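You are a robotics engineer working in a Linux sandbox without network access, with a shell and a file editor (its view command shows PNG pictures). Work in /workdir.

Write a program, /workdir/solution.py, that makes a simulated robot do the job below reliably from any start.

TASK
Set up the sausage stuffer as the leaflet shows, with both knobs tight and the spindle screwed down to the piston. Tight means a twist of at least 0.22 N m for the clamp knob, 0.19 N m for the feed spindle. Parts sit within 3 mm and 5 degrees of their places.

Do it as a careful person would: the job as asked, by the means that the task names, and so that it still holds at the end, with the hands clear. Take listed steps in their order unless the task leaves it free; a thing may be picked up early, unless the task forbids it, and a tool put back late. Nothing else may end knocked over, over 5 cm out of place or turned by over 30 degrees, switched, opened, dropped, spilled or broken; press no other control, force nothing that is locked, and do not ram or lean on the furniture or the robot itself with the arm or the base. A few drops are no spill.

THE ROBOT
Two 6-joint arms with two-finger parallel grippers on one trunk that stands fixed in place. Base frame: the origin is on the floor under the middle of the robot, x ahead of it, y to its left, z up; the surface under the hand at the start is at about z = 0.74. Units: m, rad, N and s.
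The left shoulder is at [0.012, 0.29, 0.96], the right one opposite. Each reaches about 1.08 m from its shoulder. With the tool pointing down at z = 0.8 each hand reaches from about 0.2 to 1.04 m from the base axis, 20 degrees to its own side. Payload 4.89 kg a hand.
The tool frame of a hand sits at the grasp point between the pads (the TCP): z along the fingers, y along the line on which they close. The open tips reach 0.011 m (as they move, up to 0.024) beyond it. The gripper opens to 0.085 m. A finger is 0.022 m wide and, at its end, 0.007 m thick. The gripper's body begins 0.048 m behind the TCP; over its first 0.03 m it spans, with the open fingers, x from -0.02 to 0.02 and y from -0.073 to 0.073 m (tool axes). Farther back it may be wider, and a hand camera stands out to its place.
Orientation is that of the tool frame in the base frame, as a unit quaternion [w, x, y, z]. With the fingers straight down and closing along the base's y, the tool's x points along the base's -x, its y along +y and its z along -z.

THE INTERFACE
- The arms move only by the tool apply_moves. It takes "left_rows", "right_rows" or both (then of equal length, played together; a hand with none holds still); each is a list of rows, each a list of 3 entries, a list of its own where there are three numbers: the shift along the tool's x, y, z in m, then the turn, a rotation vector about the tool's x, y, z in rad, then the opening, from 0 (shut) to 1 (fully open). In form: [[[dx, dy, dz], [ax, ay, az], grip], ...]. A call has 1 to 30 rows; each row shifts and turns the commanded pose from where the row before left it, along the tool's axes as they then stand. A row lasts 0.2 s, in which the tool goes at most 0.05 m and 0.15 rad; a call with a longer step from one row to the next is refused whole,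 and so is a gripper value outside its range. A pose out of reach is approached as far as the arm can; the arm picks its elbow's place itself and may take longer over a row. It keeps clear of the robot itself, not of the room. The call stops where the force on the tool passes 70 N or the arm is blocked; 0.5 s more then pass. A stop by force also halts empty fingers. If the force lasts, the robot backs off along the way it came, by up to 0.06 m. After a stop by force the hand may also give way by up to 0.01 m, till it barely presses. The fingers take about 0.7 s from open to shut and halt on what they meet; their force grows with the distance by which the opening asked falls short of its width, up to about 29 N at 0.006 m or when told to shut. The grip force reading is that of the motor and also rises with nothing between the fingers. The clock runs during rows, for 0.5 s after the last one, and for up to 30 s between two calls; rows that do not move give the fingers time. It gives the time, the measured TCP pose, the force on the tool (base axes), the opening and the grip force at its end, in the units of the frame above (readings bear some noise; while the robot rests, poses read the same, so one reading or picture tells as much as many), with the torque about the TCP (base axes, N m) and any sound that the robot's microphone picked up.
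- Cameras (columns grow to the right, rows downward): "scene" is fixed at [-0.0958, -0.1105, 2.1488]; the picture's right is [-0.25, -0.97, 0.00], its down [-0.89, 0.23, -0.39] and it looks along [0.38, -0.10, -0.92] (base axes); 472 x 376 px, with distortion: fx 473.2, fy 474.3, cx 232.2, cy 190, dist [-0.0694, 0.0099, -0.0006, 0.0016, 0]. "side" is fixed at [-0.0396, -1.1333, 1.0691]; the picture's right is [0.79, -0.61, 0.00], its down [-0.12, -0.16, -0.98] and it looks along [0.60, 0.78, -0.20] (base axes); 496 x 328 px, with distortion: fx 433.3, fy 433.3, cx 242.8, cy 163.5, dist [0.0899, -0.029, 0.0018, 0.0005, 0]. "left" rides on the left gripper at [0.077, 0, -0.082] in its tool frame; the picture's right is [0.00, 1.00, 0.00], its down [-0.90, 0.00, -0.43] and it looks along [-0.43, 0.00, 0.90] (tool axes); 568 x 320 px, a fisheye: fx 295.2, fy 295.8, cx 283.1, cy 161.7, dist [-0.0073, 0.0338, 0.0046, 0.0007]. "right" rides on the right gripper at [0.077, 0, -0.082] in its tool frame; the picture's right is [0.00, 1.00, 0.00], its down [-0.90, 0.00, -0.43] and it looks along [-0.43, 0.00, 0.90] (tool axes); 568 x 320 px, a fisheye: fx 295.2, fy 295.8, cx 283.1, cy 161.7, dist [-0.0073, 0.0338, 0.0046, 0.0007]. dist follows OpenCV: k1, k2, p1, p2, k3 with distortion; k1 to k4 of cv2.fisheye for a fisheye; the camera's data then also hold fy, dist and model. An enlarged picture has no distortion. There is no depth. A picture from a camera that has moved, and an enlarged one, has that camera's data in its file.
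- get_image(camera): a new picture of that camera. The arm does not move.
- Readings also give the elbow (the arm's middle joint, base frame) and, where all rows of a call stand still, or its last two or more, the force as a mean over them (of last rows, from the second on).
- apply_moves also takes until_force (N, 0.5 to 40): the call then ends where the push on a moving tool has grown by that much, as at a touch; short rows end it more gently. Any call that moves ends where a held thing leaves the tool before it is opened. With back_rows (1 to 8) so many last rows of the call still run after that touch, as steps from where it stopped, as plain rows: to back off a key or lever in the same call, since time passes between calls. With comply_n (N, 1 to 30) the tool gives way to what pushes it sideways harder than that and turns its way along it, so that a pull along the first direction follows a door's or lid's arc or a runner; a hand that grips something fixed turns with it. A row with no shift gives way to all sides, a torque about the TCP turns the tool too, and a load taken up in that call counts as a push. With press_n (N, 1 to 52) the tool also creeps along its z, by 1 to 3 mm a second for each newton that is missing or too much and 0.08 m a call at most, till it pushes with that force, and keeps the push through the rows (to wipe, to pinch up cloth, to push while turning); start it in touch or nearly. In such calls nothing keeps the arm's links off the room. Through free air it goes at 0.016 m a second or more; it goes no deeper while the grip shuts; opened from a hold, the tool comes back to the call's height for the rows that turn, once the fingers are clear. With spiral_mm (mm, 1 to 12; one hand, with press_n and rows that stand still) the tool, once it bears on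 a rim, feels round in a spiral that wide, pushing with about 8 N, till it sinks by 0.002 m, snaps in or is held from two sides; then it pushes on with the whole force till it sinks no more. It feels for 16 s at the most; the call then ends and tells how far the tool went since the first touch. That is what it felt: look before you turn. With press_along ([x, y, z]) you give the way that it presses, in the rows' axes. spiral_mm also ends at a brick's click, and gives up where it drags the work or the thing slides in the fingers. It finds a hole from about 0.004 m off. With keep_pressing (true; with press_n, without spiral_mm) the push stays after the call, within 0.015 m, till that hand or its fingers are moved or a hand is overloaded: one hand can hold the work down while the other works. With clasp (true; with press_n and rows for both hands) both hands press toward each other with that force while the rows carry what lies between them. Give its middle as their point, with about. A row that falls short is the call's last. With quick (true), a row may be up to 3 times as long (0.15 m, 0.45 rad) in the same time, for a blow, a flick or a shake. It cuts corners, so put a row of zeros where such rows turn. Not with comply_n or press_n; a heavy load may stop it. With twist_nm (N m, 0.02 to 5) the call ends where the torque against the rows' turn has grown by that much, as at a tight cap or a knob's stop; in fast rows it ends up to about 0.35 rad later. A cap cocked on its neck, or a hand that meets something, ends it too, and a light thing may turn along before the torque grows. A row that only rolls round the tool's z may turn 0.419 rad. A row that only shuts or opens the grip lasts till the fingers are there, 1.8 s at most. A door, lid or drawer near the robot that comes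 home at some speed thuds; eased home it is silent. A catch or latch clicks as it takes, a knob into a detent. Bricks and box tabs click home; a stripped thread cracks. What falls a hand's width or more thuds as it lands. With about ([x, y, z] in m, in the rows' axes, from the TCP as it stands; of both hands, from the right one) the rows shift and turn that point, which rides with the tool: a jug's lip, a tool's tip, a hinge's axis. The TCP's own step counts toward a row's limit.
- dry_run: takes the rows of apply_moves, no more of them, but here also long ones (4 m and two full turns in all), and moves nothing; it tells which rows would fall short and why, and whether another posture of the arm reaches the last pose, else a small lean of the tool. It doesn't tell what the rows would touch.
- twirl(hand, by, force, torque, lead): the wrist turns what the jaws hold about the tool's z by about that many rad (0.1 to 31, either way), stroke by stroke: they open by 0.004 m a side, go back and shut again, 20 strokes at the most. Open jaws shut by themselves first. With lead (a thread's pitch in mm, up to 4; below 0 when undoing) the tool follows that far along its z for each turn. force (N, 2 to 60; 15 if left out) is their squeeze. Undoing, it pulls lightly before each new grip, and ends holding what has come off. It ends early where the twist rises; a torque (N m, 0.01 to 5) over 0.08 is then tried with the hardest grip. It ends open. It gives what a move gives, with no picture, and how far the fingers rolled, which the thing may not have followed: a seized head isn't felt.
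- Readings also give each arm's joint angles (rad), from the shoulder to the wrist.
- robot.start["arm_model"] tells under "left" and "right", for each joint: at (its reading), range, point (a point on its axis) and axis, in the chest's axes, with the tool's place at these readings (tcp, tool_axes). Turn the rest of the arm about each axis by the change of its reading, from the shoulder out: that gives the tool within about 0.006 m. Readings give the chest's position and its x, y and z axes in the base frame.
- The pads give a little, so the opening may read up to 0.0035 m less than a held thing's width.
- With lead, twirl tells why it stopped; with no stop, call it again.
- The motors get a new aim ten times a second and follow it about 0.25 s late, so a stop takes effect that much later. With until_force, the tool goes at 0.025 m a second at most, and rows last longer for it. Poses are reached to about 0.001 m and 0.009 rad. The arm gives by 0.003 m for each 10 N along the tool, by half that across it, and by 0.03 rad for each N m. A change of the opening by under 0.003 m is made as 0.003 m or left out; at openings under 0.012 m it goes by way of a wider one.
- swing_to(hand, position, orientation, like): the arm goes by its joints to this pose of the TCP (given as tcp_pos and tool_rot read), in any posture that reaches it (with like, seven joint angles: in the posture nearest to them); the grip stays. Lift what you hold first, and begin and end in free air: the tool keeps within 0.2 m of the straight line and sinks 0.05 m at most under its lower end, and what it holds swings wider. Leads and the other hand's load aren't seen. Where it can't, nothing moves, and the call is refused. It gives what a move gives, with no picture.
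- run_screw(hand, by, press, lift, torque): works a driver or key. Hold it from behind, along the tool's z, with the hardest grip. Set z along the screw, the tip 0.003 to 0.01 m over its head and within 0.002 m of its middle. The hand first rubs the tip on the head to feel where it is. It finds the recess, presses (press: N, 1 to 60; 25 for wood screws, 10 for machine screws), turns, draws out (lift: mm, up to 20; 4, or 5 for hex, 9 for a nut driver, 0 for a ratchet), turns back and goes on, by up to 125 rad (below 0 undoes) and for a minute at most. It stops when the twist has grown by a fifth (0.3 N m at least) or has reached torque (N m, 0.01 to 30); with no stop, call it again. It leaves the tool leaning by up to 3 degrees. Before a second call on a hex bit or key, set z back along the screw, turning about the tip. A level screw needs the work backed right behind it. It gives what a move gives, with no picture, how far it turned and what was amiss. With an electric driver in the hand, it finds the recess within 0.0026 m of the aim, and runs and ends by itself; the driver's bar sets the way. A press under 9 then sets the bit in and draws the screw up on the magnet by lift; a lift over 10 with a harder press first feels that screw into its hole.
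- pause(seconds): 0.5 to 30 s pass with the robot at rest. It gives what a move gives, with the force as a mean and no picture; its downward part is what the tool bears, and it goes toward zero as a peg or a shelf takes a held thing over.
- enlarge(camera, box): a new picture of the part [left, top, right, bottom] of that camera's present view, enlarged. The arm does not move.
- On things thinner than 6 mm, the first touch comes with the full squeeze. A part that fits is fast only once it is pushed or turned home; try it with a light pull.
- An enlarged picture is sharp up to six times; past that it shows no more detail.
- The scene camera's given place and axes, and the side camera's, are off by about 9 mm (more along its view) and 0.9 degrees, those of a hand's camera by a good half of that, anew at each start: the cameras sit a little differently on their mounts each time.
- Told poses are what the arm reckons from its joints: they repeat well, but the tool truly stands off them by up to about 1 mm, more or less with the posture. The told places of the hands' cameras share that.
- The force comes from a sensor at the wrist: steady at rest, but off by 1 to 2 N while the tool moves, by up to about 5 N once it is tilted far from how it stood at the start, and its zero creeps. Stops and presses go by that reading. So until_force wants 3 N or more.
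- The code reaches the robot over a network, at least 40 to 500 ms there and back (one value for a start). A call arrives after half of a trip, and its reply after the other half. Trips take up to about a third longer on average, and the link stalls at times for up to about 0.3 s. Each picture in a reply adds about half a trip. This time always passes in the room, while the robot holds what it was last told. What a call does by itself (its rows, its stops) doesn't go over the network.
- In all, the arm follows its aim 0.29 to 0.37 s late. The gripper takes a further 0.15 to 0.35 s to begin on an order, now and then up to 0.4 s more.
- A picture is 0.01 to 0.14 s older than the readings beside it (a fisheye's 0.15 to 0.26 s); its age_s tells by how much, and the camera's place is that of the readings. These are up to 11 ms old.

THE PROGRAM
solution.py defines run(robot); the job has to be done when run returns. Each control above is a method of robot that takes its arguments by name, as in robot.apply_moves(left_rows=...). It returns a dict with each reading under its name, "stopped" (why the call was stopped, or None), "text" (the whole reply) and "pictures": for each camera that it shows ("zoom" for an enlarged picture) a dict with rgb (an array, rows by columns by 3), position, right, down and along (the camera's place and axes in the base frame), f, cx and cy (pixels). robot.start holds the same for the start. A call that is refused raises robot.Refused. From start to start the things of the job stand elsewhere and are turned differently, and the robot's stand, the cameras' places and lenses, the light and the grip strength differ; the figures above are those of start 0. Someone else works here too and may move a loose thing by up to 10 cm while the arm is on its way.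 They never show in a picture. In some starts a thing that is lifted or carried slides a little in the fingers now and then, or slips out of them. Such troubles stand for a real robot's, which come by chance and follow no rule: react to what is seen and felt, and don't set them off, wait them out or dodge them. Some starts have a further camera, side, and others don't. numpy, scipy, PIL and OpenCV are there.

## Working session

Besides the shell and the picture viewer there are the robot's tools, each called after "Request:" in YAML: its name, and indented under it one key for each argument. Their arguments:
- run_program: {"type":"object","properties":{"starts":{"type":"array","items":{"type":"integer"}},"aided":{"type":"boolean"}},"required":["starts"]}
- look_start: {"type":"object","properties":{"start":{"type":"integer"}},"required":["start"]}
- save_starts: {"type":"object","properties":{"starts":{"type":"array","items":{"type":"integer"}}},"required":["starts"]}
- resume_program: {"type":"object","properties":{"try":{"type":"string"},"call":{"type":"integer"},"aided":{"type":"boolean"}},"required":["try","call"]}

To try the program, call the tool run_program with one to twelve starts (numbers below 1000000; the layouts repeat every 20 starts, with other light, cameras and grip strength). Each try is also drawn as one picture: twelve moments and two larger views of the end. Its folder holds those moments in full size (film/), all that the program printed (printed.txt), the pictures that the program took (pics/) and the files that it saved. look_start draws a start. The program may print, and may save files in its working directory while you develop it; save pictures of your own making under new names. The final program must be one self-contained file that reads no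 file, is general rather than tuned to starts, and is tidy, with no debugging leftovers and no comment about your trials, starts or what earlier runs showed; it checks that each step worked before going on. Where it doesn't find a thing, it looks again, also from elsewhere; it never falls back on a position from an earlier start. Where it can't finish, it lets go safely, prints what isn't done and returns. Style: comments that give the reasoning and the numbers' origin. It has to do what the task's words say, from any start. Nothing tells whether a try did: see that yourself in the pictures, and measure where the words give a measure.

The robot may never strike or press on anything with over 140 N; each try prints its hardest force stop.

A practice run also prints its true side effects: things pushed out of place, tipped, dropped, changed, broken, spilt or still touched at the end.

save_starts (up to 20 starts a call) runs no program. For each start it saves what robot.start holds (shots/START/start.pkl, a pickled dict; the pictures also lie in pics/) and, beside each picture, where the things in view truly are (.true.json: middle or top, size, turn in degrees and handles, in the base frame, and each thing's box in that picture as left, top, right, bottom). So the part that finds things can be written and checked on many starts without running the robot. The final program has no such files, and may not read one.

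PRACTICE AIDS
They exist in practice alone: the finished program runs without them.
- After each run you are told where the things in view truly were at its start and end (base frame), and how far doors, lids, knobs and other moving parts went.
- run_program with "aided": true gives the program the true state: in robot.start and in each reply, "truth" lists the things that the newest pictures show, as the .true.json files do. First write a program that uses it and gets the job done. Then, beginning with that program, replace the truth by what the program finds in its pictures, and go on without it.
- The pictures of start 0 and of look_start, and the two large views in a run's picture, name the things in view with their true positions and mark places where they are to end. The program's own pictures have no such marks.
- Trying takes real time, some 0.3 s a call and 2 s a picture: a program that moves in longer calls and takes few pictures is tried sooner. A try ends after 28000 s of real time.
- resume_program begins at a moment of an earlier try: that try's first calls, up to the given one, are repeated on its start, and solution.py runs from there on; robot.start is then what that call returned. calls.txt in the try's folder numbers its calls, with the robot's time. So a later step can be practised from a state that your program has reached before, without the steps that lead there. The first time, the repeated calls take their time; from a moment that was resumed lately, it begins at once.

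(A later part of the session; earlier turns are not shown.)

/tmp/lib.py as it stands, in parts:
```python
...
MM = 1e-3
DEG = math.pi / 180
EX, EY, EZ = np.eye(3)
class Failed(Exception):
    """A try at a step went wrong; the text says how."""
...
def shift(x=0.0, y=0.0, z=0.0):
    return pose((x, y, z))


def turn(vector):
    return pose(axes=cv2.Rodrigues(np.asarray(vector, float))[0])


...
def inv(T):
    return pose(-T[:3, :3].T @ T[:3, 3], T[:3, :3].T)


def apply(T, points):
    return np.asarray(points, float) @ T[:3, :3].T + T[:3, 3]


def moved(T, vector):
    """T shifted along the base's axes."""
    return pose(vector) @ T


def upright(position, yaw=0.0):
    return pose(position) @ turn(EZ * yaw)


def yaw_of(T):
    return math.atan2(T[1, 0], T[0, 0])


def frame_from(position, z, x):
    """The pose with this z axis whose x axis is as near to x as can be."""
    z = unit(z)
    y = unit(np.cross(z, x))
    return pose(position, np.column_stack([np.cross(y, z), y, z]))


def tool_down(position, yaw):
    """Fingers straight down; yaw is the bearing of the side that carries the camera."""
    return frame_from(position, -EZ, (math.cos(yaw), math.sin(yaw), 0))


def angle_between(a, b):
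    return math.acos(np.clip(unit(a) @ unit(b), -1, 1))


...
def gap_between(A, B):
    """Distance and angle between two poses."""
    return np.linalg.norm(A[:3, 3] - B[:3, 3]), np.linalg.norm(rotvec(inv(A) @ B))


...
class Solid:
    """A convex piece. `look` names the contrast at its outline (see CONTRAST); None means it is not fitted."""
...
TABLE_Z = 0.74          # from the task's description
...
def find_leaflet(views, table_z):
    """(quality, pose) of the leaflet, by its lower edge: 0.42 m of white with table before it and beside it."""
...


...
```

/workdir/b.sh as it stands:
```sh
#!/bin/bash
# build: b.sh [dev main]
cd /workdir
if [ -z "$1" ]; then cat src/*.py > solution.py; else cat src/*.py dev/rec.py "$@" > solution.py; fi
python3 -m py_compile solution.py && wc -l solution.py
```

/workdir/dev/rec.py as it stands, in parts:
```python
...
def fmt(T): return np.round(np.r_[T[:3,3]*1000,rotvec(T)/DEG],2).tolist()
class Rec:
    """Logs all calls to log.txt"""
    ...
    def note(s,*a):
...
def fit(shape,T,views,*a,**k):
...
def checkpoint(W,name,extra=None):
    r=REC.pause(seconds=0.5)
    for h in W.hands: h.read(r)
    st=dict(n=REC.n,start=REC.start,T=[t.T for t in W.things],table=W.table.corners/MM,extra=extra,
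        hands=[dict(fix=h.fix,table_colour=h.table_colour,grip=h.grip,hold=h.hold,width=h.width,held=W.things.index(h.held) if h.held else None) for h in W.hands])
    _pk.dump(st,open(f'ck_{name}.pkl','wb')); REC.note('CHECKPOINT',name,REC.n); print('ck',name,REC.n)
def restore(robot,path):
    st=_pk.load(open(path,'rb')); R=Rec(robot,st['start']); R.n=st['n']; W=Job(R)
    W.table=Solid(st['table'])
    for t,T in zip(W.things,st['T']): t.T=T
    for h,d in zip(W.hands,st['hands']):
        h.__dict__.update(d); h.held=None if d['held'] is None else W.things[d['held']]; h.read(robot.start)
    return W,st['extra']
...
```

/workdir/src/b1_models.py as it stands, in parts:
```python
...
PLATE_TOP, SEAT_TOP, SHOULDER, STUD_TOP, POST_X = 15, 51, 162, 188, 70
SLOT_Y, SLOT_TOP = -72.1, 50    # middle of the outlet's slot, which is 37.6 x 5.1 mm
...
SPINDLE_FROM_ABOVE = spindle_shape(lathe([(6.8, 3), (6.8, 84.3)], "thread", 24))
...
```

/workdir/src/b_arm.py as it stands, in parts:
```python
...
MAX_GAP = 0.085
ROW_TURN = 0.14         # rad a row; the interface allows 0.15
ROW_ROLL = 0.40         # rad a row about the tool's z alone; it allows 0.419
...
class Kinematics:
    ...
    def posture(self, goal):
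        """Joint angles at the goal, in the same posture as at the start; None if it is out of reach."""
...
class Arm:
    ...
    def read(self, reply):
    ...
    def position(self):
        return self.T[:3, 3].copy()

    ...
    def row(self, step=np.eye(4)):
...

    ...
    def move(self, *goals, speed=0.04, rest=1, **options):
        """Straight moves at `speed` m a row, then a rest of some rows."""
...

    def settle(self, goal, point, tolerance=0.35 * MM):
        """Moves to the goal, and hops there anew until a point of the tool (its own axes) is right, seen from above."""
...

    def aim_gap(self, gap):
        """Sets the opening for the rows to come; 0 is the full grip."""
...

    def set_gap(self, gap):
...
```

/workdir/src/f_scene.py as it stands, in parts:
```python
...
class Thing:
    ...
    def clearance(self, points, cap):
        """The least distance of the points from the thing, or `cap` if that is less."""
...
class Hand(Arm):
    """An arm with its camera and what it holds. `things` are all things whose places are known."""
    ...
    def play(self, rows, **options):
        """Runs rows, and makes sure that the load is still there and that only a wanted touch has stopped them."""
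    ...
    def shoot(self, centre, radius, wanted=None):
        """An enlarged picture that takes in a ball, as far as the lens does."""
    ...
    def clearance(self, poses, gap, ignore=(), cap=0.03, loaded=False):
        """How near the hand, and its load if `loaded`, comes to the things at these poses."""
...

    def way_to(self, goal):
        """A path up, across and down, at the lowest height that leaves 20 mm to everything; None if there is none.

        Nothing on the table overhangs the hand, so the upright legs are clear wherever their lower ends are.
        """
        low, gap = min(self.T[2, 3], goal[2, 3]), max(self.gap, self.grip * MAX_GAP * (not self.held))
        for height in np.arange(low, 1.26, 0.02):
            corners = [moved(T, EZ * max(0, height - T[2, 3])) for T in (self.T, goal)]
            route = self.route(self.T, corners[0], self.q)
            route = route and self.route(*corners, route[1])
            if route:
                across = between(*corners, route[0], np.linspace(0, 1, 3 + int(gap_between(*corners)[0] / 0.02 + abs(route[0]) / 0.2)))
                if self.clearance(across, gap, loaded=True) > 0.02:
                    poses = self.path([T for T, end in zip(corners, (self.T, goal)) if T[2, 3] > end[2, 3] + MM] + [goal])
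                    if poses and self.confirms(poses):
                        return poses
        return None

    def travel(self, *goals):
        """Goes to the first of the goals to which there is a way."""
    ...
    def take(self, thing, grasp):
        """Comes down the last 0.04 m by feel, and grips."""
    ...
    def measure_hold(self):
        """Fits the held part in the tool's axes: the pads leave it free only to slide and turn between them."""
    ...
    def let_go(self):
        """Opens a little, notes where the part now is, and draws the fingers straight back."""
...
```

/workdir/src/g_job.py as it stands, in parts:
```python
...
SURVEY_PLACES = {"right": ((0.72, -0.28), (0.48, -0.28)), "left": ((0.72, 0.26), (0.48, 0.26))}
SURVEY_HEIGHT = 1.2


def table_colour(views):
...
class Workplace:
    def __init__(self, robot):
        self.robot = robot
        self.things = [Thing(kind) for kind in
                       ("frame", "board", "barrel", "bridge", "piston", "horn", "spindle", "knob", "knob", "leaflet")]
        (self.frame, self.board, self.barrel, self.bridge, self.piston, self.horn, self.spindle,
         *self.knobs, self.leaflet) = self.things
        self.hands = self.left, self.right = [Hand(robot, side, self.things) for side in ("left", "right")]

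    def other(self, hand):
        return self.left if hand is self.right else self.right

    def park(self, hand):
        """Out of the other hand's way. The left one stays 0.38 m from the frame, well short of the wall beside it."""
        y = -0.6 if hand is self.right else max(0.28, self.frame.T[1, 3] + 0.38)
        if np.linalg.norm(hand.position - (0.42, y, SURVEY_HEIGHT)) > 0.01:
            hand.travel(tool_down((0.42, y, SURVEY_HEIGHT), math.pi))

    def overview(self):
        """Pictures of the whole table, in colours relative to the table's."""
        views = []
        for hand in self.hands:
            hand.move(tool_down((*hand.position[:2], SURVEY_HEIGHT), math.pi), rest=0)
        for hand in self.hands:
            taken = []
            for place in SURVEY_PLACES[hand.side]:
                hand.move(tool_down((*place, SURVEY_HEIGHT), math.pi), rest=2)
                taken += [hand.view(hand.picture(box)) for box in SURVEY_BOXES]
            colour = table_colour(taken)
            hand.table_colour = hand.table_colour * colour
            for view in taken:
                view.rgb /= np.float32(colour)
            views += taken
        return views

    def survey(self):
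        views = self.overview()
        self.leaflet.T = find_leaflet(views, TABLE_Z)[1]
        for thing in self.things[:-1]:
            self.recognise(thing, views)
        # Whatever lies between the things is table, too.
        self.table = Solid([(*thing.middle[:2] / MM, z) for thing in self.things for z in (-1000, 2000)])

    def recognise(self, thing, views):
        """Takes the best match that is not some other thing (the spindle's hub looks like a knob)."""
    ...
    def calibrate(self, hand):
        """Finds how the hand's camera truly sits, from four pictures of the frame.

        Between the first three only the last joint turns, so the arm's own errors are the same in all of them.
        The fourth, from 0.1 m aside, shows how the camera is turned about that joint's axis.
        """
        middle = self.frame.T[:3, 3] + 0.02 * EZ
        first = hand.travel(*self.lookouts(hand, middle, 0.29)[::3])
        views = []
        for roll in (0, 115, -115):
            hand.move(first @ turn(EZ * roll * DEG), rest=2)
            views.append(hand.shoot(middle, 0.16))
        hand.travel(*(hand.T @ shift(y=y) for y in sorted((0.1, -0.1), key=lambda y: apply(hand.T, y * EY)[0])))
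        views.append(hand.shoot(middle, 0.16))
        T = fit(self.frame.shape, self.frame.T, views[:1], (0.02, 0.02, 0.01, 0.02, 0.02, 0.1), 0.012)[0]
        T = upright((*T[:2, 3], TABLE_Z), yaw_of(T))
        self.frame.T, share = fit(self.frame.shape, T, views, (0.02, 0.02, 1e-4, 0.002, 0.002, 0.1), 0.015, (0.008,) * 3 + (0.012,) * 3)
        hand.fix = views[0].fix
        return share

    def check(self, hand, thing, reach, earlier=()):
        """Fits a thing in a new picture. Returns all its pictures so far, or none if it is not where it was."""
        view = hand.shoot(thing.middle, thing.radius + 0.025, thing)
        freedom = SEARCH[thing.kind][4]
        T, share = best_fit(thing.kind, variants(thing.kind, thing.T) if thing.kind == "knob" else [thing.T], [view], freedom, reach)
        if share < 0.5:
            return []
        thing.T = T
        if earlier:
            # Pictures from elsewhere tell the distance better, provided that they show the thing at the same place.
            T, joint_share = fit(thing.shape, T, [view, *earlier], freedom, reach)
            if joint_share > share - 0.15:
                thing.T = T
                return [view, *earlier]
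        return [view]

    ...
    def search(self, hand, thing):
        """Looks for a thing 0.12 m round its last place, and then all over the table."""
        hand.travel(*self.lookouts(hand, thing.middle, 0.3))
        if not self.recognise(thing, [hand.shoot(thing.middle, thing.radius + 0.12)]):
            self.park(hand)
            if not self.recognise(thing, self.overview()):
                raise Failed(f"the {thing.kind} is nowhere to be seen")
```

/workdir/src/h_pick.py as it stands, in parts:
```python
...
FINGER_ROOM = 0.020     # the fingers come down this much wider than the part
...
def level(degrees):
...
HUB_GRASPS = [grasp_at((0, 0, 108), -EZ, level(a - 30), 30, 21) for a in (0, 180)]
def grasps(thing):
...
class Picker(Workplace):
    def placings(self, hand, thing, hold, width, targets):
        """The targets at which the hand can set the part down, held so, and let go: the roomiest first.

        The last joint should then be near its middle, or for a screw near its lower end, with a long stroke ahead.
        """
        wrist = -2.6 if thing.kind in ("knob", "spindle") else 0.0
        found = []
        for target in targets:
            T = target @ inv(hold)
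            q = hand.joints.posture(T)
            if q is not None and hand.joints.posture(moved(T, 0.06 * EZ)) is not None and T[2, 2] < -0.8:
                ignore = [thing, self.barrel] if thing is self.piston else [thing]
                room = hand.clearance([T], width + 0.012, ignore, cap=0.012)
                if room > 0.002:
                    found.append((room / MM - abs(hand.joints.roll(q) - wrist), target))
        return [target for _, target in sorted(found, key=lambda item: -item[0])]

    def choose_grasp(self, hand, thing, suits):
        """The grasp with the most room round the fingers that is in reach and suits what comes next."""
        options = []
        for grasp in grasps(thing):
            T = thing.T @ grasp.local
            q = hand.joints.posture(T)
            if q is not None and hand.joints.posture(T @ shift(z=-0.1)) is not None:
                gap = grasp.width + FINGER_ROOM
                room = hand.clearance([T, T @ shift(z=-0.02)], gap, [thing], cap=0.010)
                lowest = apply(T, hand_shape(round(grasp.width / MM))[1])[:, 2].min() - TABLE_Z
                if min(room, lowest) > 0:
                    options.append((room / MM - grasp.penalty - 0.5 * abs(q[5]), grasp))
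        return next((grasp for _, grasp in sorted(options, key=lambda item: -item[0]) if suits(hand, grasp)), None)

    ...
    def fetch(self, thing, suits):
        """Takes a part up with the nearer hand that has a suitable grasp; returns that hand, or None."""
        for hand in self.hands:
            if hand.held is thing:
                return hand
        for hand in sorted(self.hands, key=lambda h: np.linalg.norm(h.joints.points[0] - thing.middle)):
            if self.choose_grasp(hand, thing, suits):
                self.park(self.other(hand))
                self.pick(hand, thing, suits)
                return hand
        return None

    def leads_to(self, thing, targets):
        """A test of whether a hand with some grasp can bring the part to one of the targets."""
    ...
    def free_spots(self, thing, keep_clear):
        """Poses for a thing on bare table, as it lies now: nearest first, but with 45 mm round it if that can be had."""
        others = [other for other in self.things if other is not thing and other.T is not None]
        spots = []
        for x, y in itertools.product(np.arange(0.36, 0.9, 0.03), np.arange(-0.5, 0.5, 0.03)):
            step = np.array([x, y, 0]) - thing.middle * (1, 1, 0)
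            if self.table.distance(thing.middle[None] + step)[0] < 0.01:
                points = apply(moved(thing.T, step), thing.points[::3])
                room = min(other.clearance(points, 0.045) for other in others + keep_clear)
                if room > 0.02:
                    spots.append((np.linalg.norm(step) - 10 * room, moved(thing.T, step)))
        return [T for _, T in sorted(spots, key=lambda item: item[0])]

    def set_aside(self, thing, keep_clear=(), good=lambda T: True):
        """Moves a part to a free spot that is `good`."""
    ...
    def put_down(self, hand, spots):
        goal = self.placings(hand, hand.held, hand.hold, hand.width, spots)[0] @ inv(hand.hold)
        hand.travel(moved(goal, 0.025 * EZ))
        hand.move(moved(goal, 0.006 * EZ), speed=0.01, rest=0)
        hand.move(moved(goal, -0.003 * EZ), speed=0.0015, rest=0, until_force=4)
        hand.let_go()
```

```bash
cd /workdir && cp -r src /workdir/dev/src_022 && python3 - <<'EOF'
import re
def sub(path, old, new):
    s=open(path).read()
    assert s.count(old)==1, (path, old, s.count(old))
    open(path,'w').write(s.replace(old,new))

# ---- f_scene
sub('src/f_scene.py','''        low, gap = min(self.T[2, 3], goal[2, 3]), max(self.gap, self.grip * MAX_GAP * (not self.held))
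''','''        low, gap = min(self.T[2, 3], goal[2, 3]), max(self.gap, self.grip * MAX_GAP * (not self.held))
        if np.linalg.norm((goal - self.T)[:2, 3]) > 0.05:
            low = max(low, TABLE_Z + 0.14)      # over the barrel, the tallest loose part, wherever it may have been put
''')

# ---- g_job
sub('src/g_job.py','''SURVEY_HEIGHT = 1.2
''','''SURVEY_HEIGHT = 1.2
SURVEY_SHIFTS = ((0, 0), (0.05, 0.08), (-0.05, -0.08))     # each further overview is taken from elsewhere
''')
sub('src/g_job.py','''        self.hands = self.left, self.right = [Hand(robot, side, self.things) for side in ("left", "right")]
''','''        self.hands = self.left, self.right = [Hand(robot, side, self.things) for side in ("left", "right")]
        self.fitted = []        # the parts that sit on the frame
        self.shifts = itertools.cycle(SURVEY_SHIFTS)
''')
sub('src/g_job.py','''        y = -0.6 if hand is self.right else max(0.28, self.frame.T[1, 3] + 0.38)
''','''        y = -0.6 if hand is self.right else 0.28 if self.frame.T is None else max(0.28, self.frame.T[1, 3] + 0.38)
''')
sub('src/g_job.py','''        views = []
        for hand in self.hands:
            hand.move(tool_down((*hand.position[:2], SURVEY_HEIGHT), math.pi), rest=0)
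        for hand in self.hands:
            taken = []
            for place in SURVEY_PLACES[hand.side]:
                hand.move(tool_down((*place, SURVEY_HEIGHT), math.pi), rest=2)
''','''        views, aside = [], np.array(next(self.shifts))
        for hand in self.hands:
            if self.frame.T is None:
                hand.move(tool_down((*hand.position[:2], SURVEY_HEIGHT), math.pi), rest=0)
            else:
                self.park(hand)
        for hand in self.hands:
            taken = []
            for place in SURVEY_PLACES[hand.side]:
                hand.move(tool_down((*(place + aside), SURVEY_HEIGHT), math.pi), rest=2)
''')
sub('src/g_job.py','''        views = self.overview()
        self.leaflet.T = find_leaflet(views, TABLE_Z)[1]
        for thing in self.things[:-1]:
            self.recognise(thing, views)
        # Whatever''','''        """Finds everything that is not yet on the frame or in a hand."""
        views = self.overview()
        self.leaflet.T = find_leaflet(views, TABLE_Z)[1]
        for thing in self.things[:-1]:
            on_frame = self.fitted and thing in [self.frame, *self.fitted]
            if not on_frame and thing not in (self.left.held, self.right.held):
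                self.recognise(thing, views)
        missing = [thing.kind for thing in self.things if thing.T is None]
        if missing:
            raise Failed(f"not seen: {', '.join(missing)}")
        # Whatever''')
sub('src/g_job.py','''        hand.fix = views[0].fix
        return share
''','''        if share < 0.5:
            self.search(hand, self.frame)
            raise Failed("the frame is not where it was")
        hand.fix = views[0].fix
''')
sub('src/g_job.py','''        middle = self.frame.T[:3, 3] + 0.02 * EZ
        first =''','''        self.park(self.other(hand))
        middle = self.frame.T[:3, 3] + 0.02 * EZ
        first =''')
sub('src/g_job.py','''            self.park(hand)
            if not self.recognise(thing, self.overview()):
                raise Failed(f"the {thing.kind} is nowhere to be seen")
''','''            if not self.recognise(thing, self.overview()):
                raise Failed(f"the {thing.kind} is nowhere to be seen")
            self.park(self.other(hand))
''')

# ---- h_pick
sub('src/h_pick.py','and T[2, 2] < -0.8:','and T[2, 2] < -0.68:')
sub('src/h_pick.py','''        """Poses for a thing on bare table, as it lies now: nearest first, but with 45 mm round it if that can be had."""
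        others = [other for other in self.things if other is not thing and other.T is not None]
        spots = []
        for x, y in itertools.product(np.arange(0.36, 0.9, 0.03), np.arange(-0.5, 0.5, 0.03)):
            step = np.array([x, y, 0]) - thing.middle * (1, 1, 0)
''','''        """Poses for a thing on bare table, turned as it lay: nearest first, but with 45 mm round it if that can be had."""
        others = [other for other in self.things if other is not thing and other.T is not None]
        foot, spots = np.r_[thing.middle[:2], apply(thing.T, thing.points)[:, 2].min()], []
        for x, y in itertools.product(np.arange(0.36, 0.9, 0.03), np.arange(-0.5, 0.5, 0.03)):
            step = (x, y, TABLE_Z) - foot
''')
sub('src/h_pick.py','''        goal = self.placings(hand, hand.held, hand.hold, hand.width, spots)[0] @ inv(hand.hold)
        hand.travel(moved(goal, 0.025 * EZ))
        hand.move(moved(goal, 0.006 * EZ), speed=0.01, rest=0)
        hand.move(moved(goal, -0.003 * EZ), speed=0.0015, rest=0, until_force=4)
        hand.let_go()
''','''        goal = self.best_placing(hand, spots) @ inv(hand.hold)
        hand.travel(moved(goal, 0.025 * EZ))
        hand.move(moved(goal, -0.01 * EZ), speed=0.002, rest=0, until_force=4)
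        hand.let_go()
''')
sub('src/h_pick.py','''    def choose_grasp(self''','''    def best_placing(self, hand, targets):
        for target in self.placings(hand, hand.held, hand.hold, hand.width, targets):
            return target
        raise Failed(f"the {hand.side} hand cannot set the {hand.held.kind} down as it holds it")

    def choose_grasp(self''')
EOF
cat > src/i_place.py <<'EOF'


# ----------------------------------------------------------------------------
# Putting parts in their places
# ----------------------------------------------------------------------------

def spun(T, count):
    return [T @ turn(EZ * 2 * math.pi * k / count) for k in range(count)]


# Where a part belongs in the frame's axes, with all its equivalent turns; how far above that it first meets its
# counterpart; and the push (N) at which it counts as down. For a screw this is where its thread begins.
Seat = namedtuple("Seat", "poses entry push")
BARREL_FOOT, MEAT_TOP, BRIDGE_TOP = 0.052, 0.124, 0.176
SEATS = {
    "horn": Seat(spun(frame_from((0, (SLOT_Y + 1.8) * MM, 0.036), -EY, EX), 4), 0.035, 6),
    "barrel": Seat(spun(shift(z=BARREL_FOOT), 18), 0.008, 7),
    "piston": Seat(spun(shift(z=MEAT_TOP), 18), 0.028, 8),
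    "bridge": Seat(spun(shift(z=SHOULDER * MM), 2), 0.026, 6),
    "spindle": Seat(spun(shift(z=BRIDGE_TOP - 0.003), 18), 0.004, 4),
}
KNOB_SEATS = [Seat(spun(shift(x=side * POST_X * MM, z=STUD_TOP * MM - 0.0052), 16), 0.0052, 4) for side in (1, -1)]

# Sideways offsets at which a part that does not go in is tried next.
PROBES = [np.zeros(3)] + [r * MM * level(a) for r in (1, 2) for a in (90, 270, 0, 180)]


class Fitter(Picker):
    def sight_frame(self, hand):
        """Fits the frame anew, after searching for it if it has been moved. The parts on it go with it."""
        before = self.frame.T
        view = hand.shoot(self.frame.middle, 0.13, self.frame)
        T, share = fit(self.frame.shape, before, [view], (0.004, 0.004, 0.001, 0.002, 0.002, 0.03), 0.004)
        if share > 0.5:
            self.frame.T = T
        else:
            self.search(hand, self.frame)
        for thing in self.fitted:
            thing.T = self.frame.T @ inv(before) @ thing.T
        if share <= 0.5:
            raise Failed("the frame is not where it was")

    def base_for(self, thing):
        """The pose in whose axes a part's seat is given. The spindle's nut shares the bridge's 0.9 mm of play."""
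        if thing is self.spindle:
            return moved(self.frame.T, (self.bridge.T - self.frame.T)[:3, 3] * (1, 1, 0))
        return self.frame.T

    def make_room_for_horn(self):
        """Sets aside what lies where the horn and the fingers on it have to go."""
        space = Thing("horn space", self.frame.T)
        for thing in (self.barrel, self.piston, self.bridge, self.spindle, *self.knobs):
            if space.clearance(apply(thing.T, thing.points), 0.01) < 0.005:
                self.set_aside(thing, [space])

    def fetch_for(self, thing, seat):
        """Takes a part up with a hand that reaches its seat; if none reaches both, the other hand brings it nearer."""
        suits = self.leads_to(thing, [self.frame.T @ T for T in seat.poses])

        def in_reach(T):
            return any(self.choose_grasp(hand, Thing(thing.kind, T), suits) for hand in self.hands)

        hand = self.fetch(thing, suits)
        if hand is None:
            self.set_aside(thing, good=in_reach)
            hand = self.fetch(thing, suits)
        if hand is None:
            raise Failed(f"no hand can carry the {thing.kind} to its place")
        return hand

    def meeting(self, giver, hold):
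        """Where the spindle can change hands: its pose and the other hand's grasp, or None.

        It leans 45 degrees toward the taker, so each tool leans in from its own side and no wrist comes near the table.
        """
        taker, side = self.other(giver), 1 if giver is self.right else -1
        lean = frame_from((0, 0, 0), (0, side, 1), (0, side, -1)) @ inv(frame_from((0, 0, 0.05), EZ, inv(hold)[:3, 2]))
        spots = [np.array([x, y, TABLE_Z + 0.22]) for x in (0.5, 0.6, 0.7) for y in (-0.24, -0.12, 0, 0.12)]
        for spot in sorted(spots, key=lambda p: -min(np.linalg.norm(p - self.frame.middle), 0.25) + 0.1 * side * p[1]):
            T = moved(lean, spot)
            if giver.joints.posture(T @ inv(hold)) is not None and giver.clearance([T @ inv(hold)], 0.03, [self.spindle]) >= 0.03:
                for grasp in HUB_GRASPS:
                    if all(taker.joints.posture(T @ grasp.local @ shift(z=z)) is not None for z in (0, -0.1)):
                        return T, grasp
        return None

    def fetch_spindle(self):
        """Lying, the spindle can only be taken by its screw. The other hand then takes it over by the hub."""
        giver = self.fetch(self.spindle, lambda hand, grasp: self.meeting(hand, inv(grasp.local)) is not None)
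        if giver and giver.hold[2, 2] < -0.8:
            return giver
        meeting = giver and self.meeting(giver, giver.hold)
        if not meeting:
            raise Failed("the spindle cannot be brought from one hand to the other")
        taker, (T, grasp) = self.other(giver), meeting
        self.park(taker)
        giver.travel(T @ inv(giver.hold))
        giver.measure_hold()
        self.spindle.T = giver.T @ giver.hold
        taker.aim_gap(grasp.width + FINGER_ROOM)
        taker.travel(self.spindle.T @ grasp.local @ shift(z=-0.1))
        taker.take(self.spindle, grasp)
        giver.let_go()
        self.park(giver)
        return taker

    def insert(self, hand, seat):
        """Lowers the held part into its seat by feel; where it meets a rim it is lifted and tried a little aside.

        Returns the upward force that the hand read while the part hung free.
        """
        thing = hand.held
        target = inv(self.frame.T) @ self.best_placing(hand, [self.frame.T @ T for T in seat.poses])

        def goal(height, offset=0):
            return self.base_for(thing) @ moved(target, offset + height * EZ) @ inv(hand.hold)

        def height():
            return (inv(self.frame.T) @ hand.T @ hand.hold)[2, 3] - target[2, 3]

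        hand.travel(goal(seat.entry + 0.012))
        hanging = hand.force[2]
        for offset in PROBES:
            hand.measure_hold()
            self.sight_frame(hand)
            if thing is self.spindle:
                self.check(hand, self.bridge, 0.003)
            hand.settle(goal(seat.entry + 0.0025, offset), hand.hold[:3, 3])
            hand.move(goal(max(seat.entry - 0.005, 0.002), offset), speed=0.0007, rest=0, until_force=4)
            if not hand.stopped:
                hand.move(goal(-0.005, offset), speed=0.002, rest=0, until_force=seat.push)
            hand.measure_hold()
            if hand.stopped and height() < 0.0015:
                return hanging
            hand.move(moved(hand.T, (seat.entry + 0.012 - height()) * EZ), speed=0.005, rest=2)
        raise Failed(f"the {thing.kind} does not go into its place")

    def confirm(self, hand, thing, place):
        """Looks at a part that has been let go. It has to be within the task's 3 mm and 5 degrees of its place."""
        self.sight_frame(hand)
        seen = self.check(hand, thing, 0.004)
        place = self.frame.T @ place
        REC.note("confirm", thing.kind, bool(seen), fmt(inv(self.frame.T) @ thing.T))
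        if not seen or gap_between(thing.T, place)[0] > 0.003 or angle_between(thing.T[:3, 2], place[:3, 2]) > 5 * DEG:
            print(f"UNCONFIRMED {thing.kind}")

    def fit_part(self, thing):
        seat = SEATS[thing.kind]
        hand = self.fetch_for(thing, seat)
        self.insert(hand, seat)
        hand.let_go()
        self.confirm(hand, thing, seat.poses[0])
        self.fitted.append(thing)
EOF
cat > src/j_screw.py <<'EOF'


# ----------------------------------------------------------------------------
# Screwing
# ----------------------------------------------------------------------------

# The thread's pitch; the turn after which the part offers the same grasp again; how far the fingers rise to pass
# over its handle; the height of its foot when it is home; the twist (N m) that the task calls tight; and the twist
# aimed at. That is several times the reading's noise (0.015) more, but short of what makes the pads slip on a knob
# (0.5) or the frame slide round under the spindle (0.33).
Thread = namedtuple("Thread", "pitch period lift home tight aim")
THREADS = {"knob": Thread(0.00125, 45 * DEG, 0.0, BRIDGE_TOP, 0.22, 0.34),
           "spindle": Thread(0.004, 180 * DEG, 0.021, MEAT_TOP + 0.032, 0.19, 0.26)}
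ROLL_LIMIT = 2.95       # rad; the last joint ends at 3.05


class Screwer(Fitter):
    def screw_rows(self, hand, angle, pace):
        """Rows that turn the held screw in about its own axis and follow its lead."""
        count = max(1, math.ceil(abs(angle) / pace))
        step = shift(z=-THREADS[hand.held.kind].pitch * angle / count / (2 * math.pi)) @ turn(-EZ * angle / count)
        return [hand.row(hand.hold @ step @ inv(hand.hold))] * count

    def stroke(self, hand, pace):
        """Turns till the wrist is at its end. Returns whether the screw began to resist before that."""
        hand.play(self.screw_rows(hand, ROLL_LIMIT - hand.roll, pace) + [hand.row()], twist_nm=0.1)
        return bool(hand.stopped)

    def start_thread(self, thing, seat):
        """Sets a screw on its thread and gives it a first, slow stroke. Returns the hand, which still holds it."""
        hand = self.fetch_spindle() if thing is self.spindle else self.fetch_for(thing, seat)
        hanging = self.insert(hand, seat)
        hand.move(moved(hand.T, -MM * EZ), rest=0)
        first = hand.roll
        cocked = self.stroke(hand, ROW_TURN)
        if not cocked:
            # Pulled with 4 N more than its weight, a screw whose thread has not taken just comes up.
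            low = hand.T
            hand.move(moved(low, 0.007 * EZ), speed=0.0007, rest=0, until_force=float(np.clip(hand.force[2] - hanging + 4, 4, 12)))
            if hand.stopped and hand.T[2, 3] < low[2, 3] + 0.004:
                self.fitted.append(thing)
                return hand
        hand.play(self.screw_rows(hand, first - hand.roll, ROW_TURN) + [hand.row()])
        raise Failed(f"the thread of the {thing.kind} has not taken")

    def regrip(self, hand, thing, axis):
        """Lets go, turns the wrist back and grips again, square on the thread's axis. Returns the torque's zero."""
        thread = THREADS[thing.kind]
        if hand.held:
            T, hand.held = hand.T @ hand.hold, None
            thing.T = upright((*axis[:2], T[2, 3]), yaw_of(T))
            hand.set_gap(hand.width + 0.014)
        back = thread.period * math.floor((hand.roll + ROLL_LIMIT) / thread.period)
        count = max(1, math.ceil(back / ROW_ROLL))
        hand.play([hand.row(shift(z=-thread.lift))] + [hand.row(turn(-EZ * back / count))] * count + [hand.row()] * 2)
        zero = hand.torque[2]
        if thing is self.spindle:
            self.sight_spindle(hand)
        grasp = min(HUB_GRASPS if thing is self.spindle else grasps(thing), key=lambda g: gap_between(hand.T, thing.T @ g.local)[1])
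        hand.move(thing.T @ grasp.local, speed=0.01, rest=1)
        zero = (zero + hand.torque[2]) / 2
        hand.set_gap(0)
        hand.held, hand.hold = thing, inv(grasp.local)
        return zero

    def sight_spindle(self, hand):
        """Fits its height and the turn of its handle, on which the fingers must not land; its axis is known."""
        spindle = self.spindle
        view = hand.shoot(spindle.middle, spindle.radius + 0.01)
        T, share = fit(SPINDLE_FROM_ABOVE, spindle.T, [view], (0.001, 0.001, 0.002, 0.002, 0.002, 0.2), 0.004)
        if share > 0.4:
            spindle.T = upright((*spindle.T[:2, 3], T[2, 3]), yaw_of(T))

    def tighten(self, hand, thread, zero):
        """Goes on in small steps till the twist, read at rest, is what is aimed at; it grows by 1.5 N m a rad.

        A call that is stopped by twist_nm would not do here, since the wrist then springs back and undoes a little.
        """
        twists = [0.0]
        while len(twists) < 25 and hand.roll < ROLL_LIMIT:
            hand.play(self.screw_rows(hand, 0.03 if twists[-1] > 0.12 else 0.06, ROW_TURN) + [hand.row()] * 2)
            twists.append(hand.torque[2] - zero)
            # Where it is tight enough but grows no more, something is slipping and further turning does no good.
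            if min(twists[-2:]) > thread.aim or sum(twist > thread.tight + 0.03 for twist in twists) > 8:
                return True
        return False

    def screw_home(self, hand, thing, seat):
        thread = THREADS[thing.kind]
        axis = (self.base_for(thing) @ seat.poses[0])[:3, 3]
        for _ in range(20):
            self.regrip(hand, thing, axis)
            # Within 3 mm of home the pace is slow, so that the stop overshoots by only 0.1 rad.
            near = thing.T[2, 3] - self.frame.T[2, 3] < thread.home + 0.002 + thread.pitch / 2
            if self.stroke(hand, 0.08 if near else ROW_ROLL) and self.tighten(hand, thread, self.regrip(hand, thing, axis)):
                hand.let_go()
                return self.confirm(hand, thing, shift(*seat.poses[0][:2, 3], thread.home))
        raise Failed(f"the {thing.kind} does not come tight")
EOF
cat > src/k_run.py <<'EOF'


# ----------------------------------------------------------------------------
# The job
# ----------------------------------------------------------------------------

class Job(Screwer):
    def attempt(self, step, *arguments):
        """Tries a step up to six times. Every other time the hands are emptied and the table is looked over first."""
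        for number in range(6):
            try:
                if number and number % 2 == 0:
                    self.empty_hands(keep=[self.spindle, *self.fitted])
                    self.survey()
                return step(*arguments)
            except (Failed, self.robot.Refused) as failure:
                print(f"Try {number + 1}: {failure}.")
        raise Failed("six tries have failed")

    def empty_hands(self, keep=()):
        for hand in self.hands:
            if hand.held and hand.held not in keep:
                if hand.held in self.fitted:
                    hand.let_go()
                else:
                    self.put_down(hand, self.free_spots(hand.held, [])[:40])

    def prepare(self):
        self.attempt(self.survey)
        for hand in self.hands:
            self.attempt(self.calibrate, hand)
        self.attempt(self.make_room_for_horn)

    def screw(self, thing, seat):
        self.attempt(self.screw_home, self.attempt(self.start_thread, thing, seat), thing, seat)

    def steps(self):
        """The leaflet's order. Horn and barrel share a panel; the horn goes first, while there is room for the hand."""
        steps = [("finding the parts", self.prepare)]
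        for thing in (self.horn, self.barrel, self.piston, self.bridge):
            steps.append((f"fitting the {thing.kind}", functools.partial(self.attempt, self.fit_part, thing)))
        for name, thing, seat in zip(("first knob", "second knob", "spindle"), (*self.knobs, self.spindle),
                                     (*KNOB_SEATS, SEATS["spindle"])):
            steps.append((f"screwing the {name} tight", functools.partial(self.screw, thing, seat)))
        return steps

    def withdraw(self):
        """Sets down what the hands still hold, and takes them away from the table."""
        for action in (self.empty_hands, *(functools.partial(self.park, hand) for hand in self.hands)):
            try:
                action()
            except (Failed, self.robot.Refused) as failure:
                print(f"While withdrawing: {failure}.")


def run(robot):
    job = Job(robot)
    steps = job.steps()
    for number, (_, step) in enumerate(steps):
        try:
            step()
        except Failed:
            print("Not done:", ", ".join(name for name, _ in steps[number:]))
            break
    job.withdraw()
EOF
cat > dev/m_all.py <<'EOF'

_steps=Job.steps
def _logged_steps(W):
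    def wrap_(k,name,step):
        def go():
            REC.note('STEP',name); step(); checkpoint(W,str(k))
        return go
    return [(name,wrap_(k,name,step)) for k,(name,step) in enumerate(_steps(W))]
Job.steps=_logged_steps
_print=print
def print(*a,**k):
    if 'file' not in k: REC.note('PRINT',*a); _print(REC.n,*a)
    else: _print(*a,**k)
_run=run
def run(robot):
    _run(Rec(robot))
EOF
python3 - <<'EOF'
s=open('/workdir/dev/rec.py').read()
s=s.replace("; print('ck',name,REC.n)","")
s=s.replace("table=W.table.corners/MM,extra=extra,","table=W.table.corners/MM,extra=extra,fitted=[W.things.index(t) for t in W.fitted],")
s=s.replace("    W.table=Solid(st['table'])\n","    W.table=Solid(st['table']); W.fitted=[W.things[i] for i in st.get('fitted',[])]\n")
open('/workdir/dev/rec.py','w').write(s)
EOF
./b.sh dev/m_all.py; du -sh runs; df -h /workdir | tail -1
```

```text
1640 solution.py
631M	runs
/dev/vda        252G  2.1G   80G   3% /
```

Request:
run_program:
  starts: [0,1,2,3,4,5]
  aided: true

```text
start 0: the program ran to its end; ended at 907 s after 437 calls; force stops 0; side effects: none; picture: runs/023_start0/film.png
truly, at the start (base frame, m): stuffer frame middle [0.484, -0.242, 0.834], turned 177.0 degrees; stuffing horn middle [0.328, -0.534, 0.753], turned -136.0 degrees; filled barrel middle [0.449, -0.044, 0.79], turned -145.0 degrees; piston middle [0.674, -0.023, 0.756], turned 47.0 degrees; bridge middle [0.417, 0.116, 0.747], turned 37.0 degrees; clamp knob middle [0.48, -0.534, 0.75], turned 2.0 degrees; clamp knob middle [0.318, -0.238, 0.75], turned -114.0 degrees; feed spindle middle [0.35, -0.424, 0.766], turned -168.0 degrees; drying board middle [0.436, -0.427, 0.759], turned -97.0 degrees; leaflet middle [0.74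, -0.588, 0.873], turned -92.0 degrees
truly, at the end (base frame, m): stuffer frame middle [0.484, -0.242, 0.834], turned 177.0 degrees; stuffing horn middle [0.491, -0.121, 0.774], turned 177.0 degrees; filled barrel middle [0.484, -0.247, 0.842], turned -169.0 degrees; piston middle [0.485, -0.247, 0.88], turned 23.0 degrees; bridge middle [0.483, -0.248, 0.909], turned -3.0 degrees; clamp knob middle [0.48, -0.534, 0.75], turned 2.0 degrees; clamp knob middle [0.596, -0.496, 0.753], turned -157.0 degrees; feed spindle middle [0.35, -0.424, 0.766], turned -168.0 degrees
168 UNCONFIRMED piston
210 Try 1: the knob slipped out of the right hand.
299 Try 2: the knob does not go into its place.
346 Try 3: the thread of the knob has not taken.
364 Try 4: the thread of the knob has not taken.
411 Try 5: the thread of the knob has not taken.
429 Try 6: the thread of the knob has not taken.
429 Not done: screwing the first knob tight, screwing the second knob tight, screwing the spindle tight

start 1: the program ran to its end; ended at 914 s after 426 calls; force stops 0; side effects: none; picture: runs/023_start1/film.png
truly, at the start (base frame, m): stuffer frame middle [0.608, 0.093, 0.834], turned 167.0 degrees; stuffing horn middle [0.409, -0.116, 0.757], turned 38.0 degrees; filled barrel middle [0.407, 0.009, 0.79], turned -92.0 degrees; piston middle [0.543, 0.388, 0.756], turned -89.0 degrees; bridge middle [0.393, 0.251, 0.747], turned -112.0 degrees; clamp knob middle [0.666, -0.345, 0.75], turned 65.0 degrees; clamp knob middle [0.636, -0.069, 0.75], turned 67.0 degrees; feed spindle middle [0.388, -0.388, 0.752], turned 63.0 degrees; drying board middle [0.5, -0.17, 0.759], turned -90.0 degrees; leaflet middle [0.877, -0.233, 0.873], turned -85.0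 degrees
truly, at the end (base frame, m): stuffer frame middle [0.608, 0.093, 0.834], turned 167.0 degrees; stuffing horn middle [0.636, 0.211, 0.774], turned 167.0 degrees; filled barrel middle [0.607, 0.089, 0.842], turned -84.0 degrees; piston middle [0.607, 0.088, 0.88], turned -123.0 degrees; bridge middle [0.608, 0.089, 0.909], turned 167.0 degrees; clamp knob middle [0.675, 0.073, 0.926], turned -144.0 degrees; clamp knob middle [0.539, 0.105, 0.926], turned -116.0 degrees; feed spindle middle [0.608, 0.089, 0.951], turned -5.0 degrees
139 UNCONFIRMED piston

start 2: the program ran to its end; ended at 799 s after 360 calls; force stops 0; side effects: none; picture: runs/023_start2/film.png
truly, at the start (base frame, m): stuffer frame middle [0.611, 0.13, 0.834], turned -8.0 degrees; stuffing horn middle [0.448, -0.008, 0.753], turned -86.0 degrees; filled barrel middle [0.791, 0.251, 0.79], turned -71.0 degrees; piston middle [0.724, 0.482, 0.756], turned 35.0 degrees; bridge middle [0.583, 0.359, 0.747], turned 115.0 degrees; clamp knob middle [0.615, -0.02, 0.75], turned 70.0 degrees; clamp knob middle [0.643, -0.249, 0.75], turned -114.0 degrees; feed spindle middle [0.71, -0.095, 0.755], turned 24.0 degrees; drying board middle [0.6, -0.12, 0.759], turned -90.0 degrees
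truly, at the end (base frame, m): stuffer frame middle [0.611, 0.13, 0.834], turned -8.0 degrees; stuffing horn middle [0.594, 0.01, 0.774], turned -8.0 degrees; filled barrel middle [0.612, 0.135, 0.842], turned -79.0 degrees; piston middle [0.612, 0.135, 0.88], turned 6.0 degrees; bridge middle [0.613, 0.134, 0.909], turned 172.0 degrees; clamp knob middle [0.543, 0.144, 0.926], turned -158.0 degrees; clamp knob middle [0.681, 0.125, 0.926], turned 43.0 degrees; feed spindle middle [0.71, -0.095, 0.755], turned 24.0 degrees
140 UNCONFIRMED piston
326 Try 1: the spindle cannot be brought from one hand to the other.
326 Try 2: the spindle cannot be brought from one hand to the other.
340 Try 3: the spindle cannot be brought from one hand to the other.
340 Try 4: the spindle cannot be brought from one hand to the other.
356 Try 5: the spindle cannot be brought from one hand to the other.
356 Try 6: the spindle cannot be brought from one hand to the other.
356 Not done: screwing the spindle tight

start 3: the program ran to its end; ended at 1033 s after 474 calls; force stops 0; side effects: none; picture: runs/023_start3/film.png
truly, at the start (base frame, m): stuffer frame middle [0.619, 0.064, 0.834], turned -91.0 degrees; stuffing horn middle [0.595, -0.278, 0.762], turned -115.0 degrees; filled barrel middle [0.454, -0.06, 0.79], turned 44.0 degrees; piston middle [0.456, 0.079, 0.756], turned 144.0 degrees; bridge middle [0.75, 0.007, 0.747], turned -93.0 degrees; clamp knob middle [0.412, -0.305, 0.75], turned 9.0 degrees; clamp knob middle [0.757, -0.252, 0.75], turned 68.0 degrees; feed spindle middle [0.61, -0.09, 0.752], turned -121.0 degrees; drying board middle [0.598, -0.269, 0.759], turned -97.0 degrees
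truly, at the end (base frame, m): stuffer frame middle [0.62, 0.064, 0.834], turned -91.0 degrees; stuffing horn middle [0.499, 0.067, 0.774], turned -91.0 degrees; filled barrel middle [0.625, 0.063, 0.842], turned 54.0 degrees; piston middle [0.625, 0.064, 0.88], turned 167.0 degrees; bridge middle [0.625, 0.064, 0.909], turned -92.0 degrees; clamp knob middle [0.623, -0.006, 0.926], turned -176.0 degrees; clamp knob middle [0.626, 0.134, 0.926], turned -130.0 degrees; feed spindle middle [0.625, 0.064, 0.951], turned -1.0 degrees
54 Try 1: the left hand finds no way to [ 0.72  -0.17   0.807].
54 Try 2: the left hand finds no way to [ 0.72  -0.17   0.807].
157 Try 1: the piston was moved.
183 UNCONFIRMED piston

start 4: the program ran to its end; ended at 416 s after 167 calls; force stops 0; side effects: none; picture: runs/023_start4/film.png
truly, at the start (base frame, m): stuffer frame middle [0.806, 0.016, 0.834], turned -107.0 degrees; stuffing horn middle [0.617, -0.302, 0.753], turned -88.0 degrees; filled barrel middle [0.565, 0.124, 0.79], turned -165.0 degrees; piston middle [0.87, 0.279, 0.756], turned 159.0 degrees; bridge middle [0.642, 0.29, 0.747], turned -97.0 degrees; clamp knob middle [0.714, -0.353, 0.75], turned -68.0 degrees; clamp knob middle [0.486, -0.256, 0.75], turned -177.0 degrees; feed spindle middle [0.558, -0.026, 0.752], turned 163.0 degrees; drying board middle [0.65, -0.22, 0.759], turned -90.0 degrees; leaflet middle [1.018, -0.345, 0.873], turned -85.0 degrees
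truly, at the end (base frame, m): stuffer frame middle [0.806, 0.016, 0.834], turned -107.0 degrees; stuffing horn middle [0.69, 0.05, 0.774], turned -107.0 degrees; filled barrel middle [0.69, 0.132, 0.79], turned -163.0 degrees; piston middle [0.87, 0.279, 0.756], turned 159.0 degrees; bridge middle [0.642, 0.29, 0.747], turned -97.0 degrees; clamp knob middle [0.714, -0.353, 0.75], turned -68.0 degrees; clamp knob middle [0.486, -0.256, 0.75], turned -177.0 degrees; feed spindle middle [0.558, -0.026, 0.752], turned 163.0 degrees
98 Try 1: the left hand finds no way to [0.845 0.038 0.914].
98 Try 2: the left hand finds no way to [0.845 0.038 0.914].
129 Try 3: the left hand finds no way to [0.845 0.037 0.914].
129 Try 4: the left hand finds no way to [0.845 0.037 0.914].
160 Try 5: the left hand finds no way to [0.845 0.037 0.914].
160 Try 6: the left hand finds no way to [0.845 0.037 0.914].
160 Not done: fitting the barrel, fitting the piston, fitting the bridge, screwing the first knob tight, screwing the second knob tight, screwing the spindle tight

start 5: the program ran to its end; ended at 900 s after 403 calls; force stops 0; side effects: none; picture: runs/023_start5/film.png
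truly, at the start (base frame, m): stuffer frame middle [0.72, -0.008, 0.834], turned -6.0 degrees; stuffing horn middle [0.742, -0.166, 0.763], turned -79.0 degrees; filled barrel middle [0.779, 0.181, 0.79], turned -91.0 degrees; piston middle [0.655, 0.28, 0.756], turned 55.0 degrees; bridge middle [0.543, 0.031, 0.747], turned -91.0 degrees; clamp knob middle [0.487, -0.285, 0.75], turned -62.0 degrees; clamp knob middle [0.512, -0.114, 0.75], turned 40.0 degrees; feed spindle middle [0.663, -0.356, 0.752], turned 62.0 degrees; drying board middle [0.712, -0.196, 0.759], turned -92.0 degrees
truly, at the end (base frame, m): stuffer frame middle [0.72, -0.008, 0.834], turned -6.0 degrees; stuffing horn middle [0.708, -0.128, 0.774], turned -6.0 degrees; filled barrel middle [0.72, -0.003, 0.842], turned -115.0 degrees; piston middle [0.72, -0.003, 0.88], turned 30.0 degrees; bridge middle [0.72, -0.003, 0.909], turned -6.0 degrees; clamp knob middle [0.65, 0.004, 0.926], turned 93.0 degrees; clamp knob middle [0.79, -0.01, 0.926], turned 179.0 degrees; feed spindle middle [0.72, -0.003, 0.951], turned -17.0 degrees
122 UNCONFIRMED piston
```

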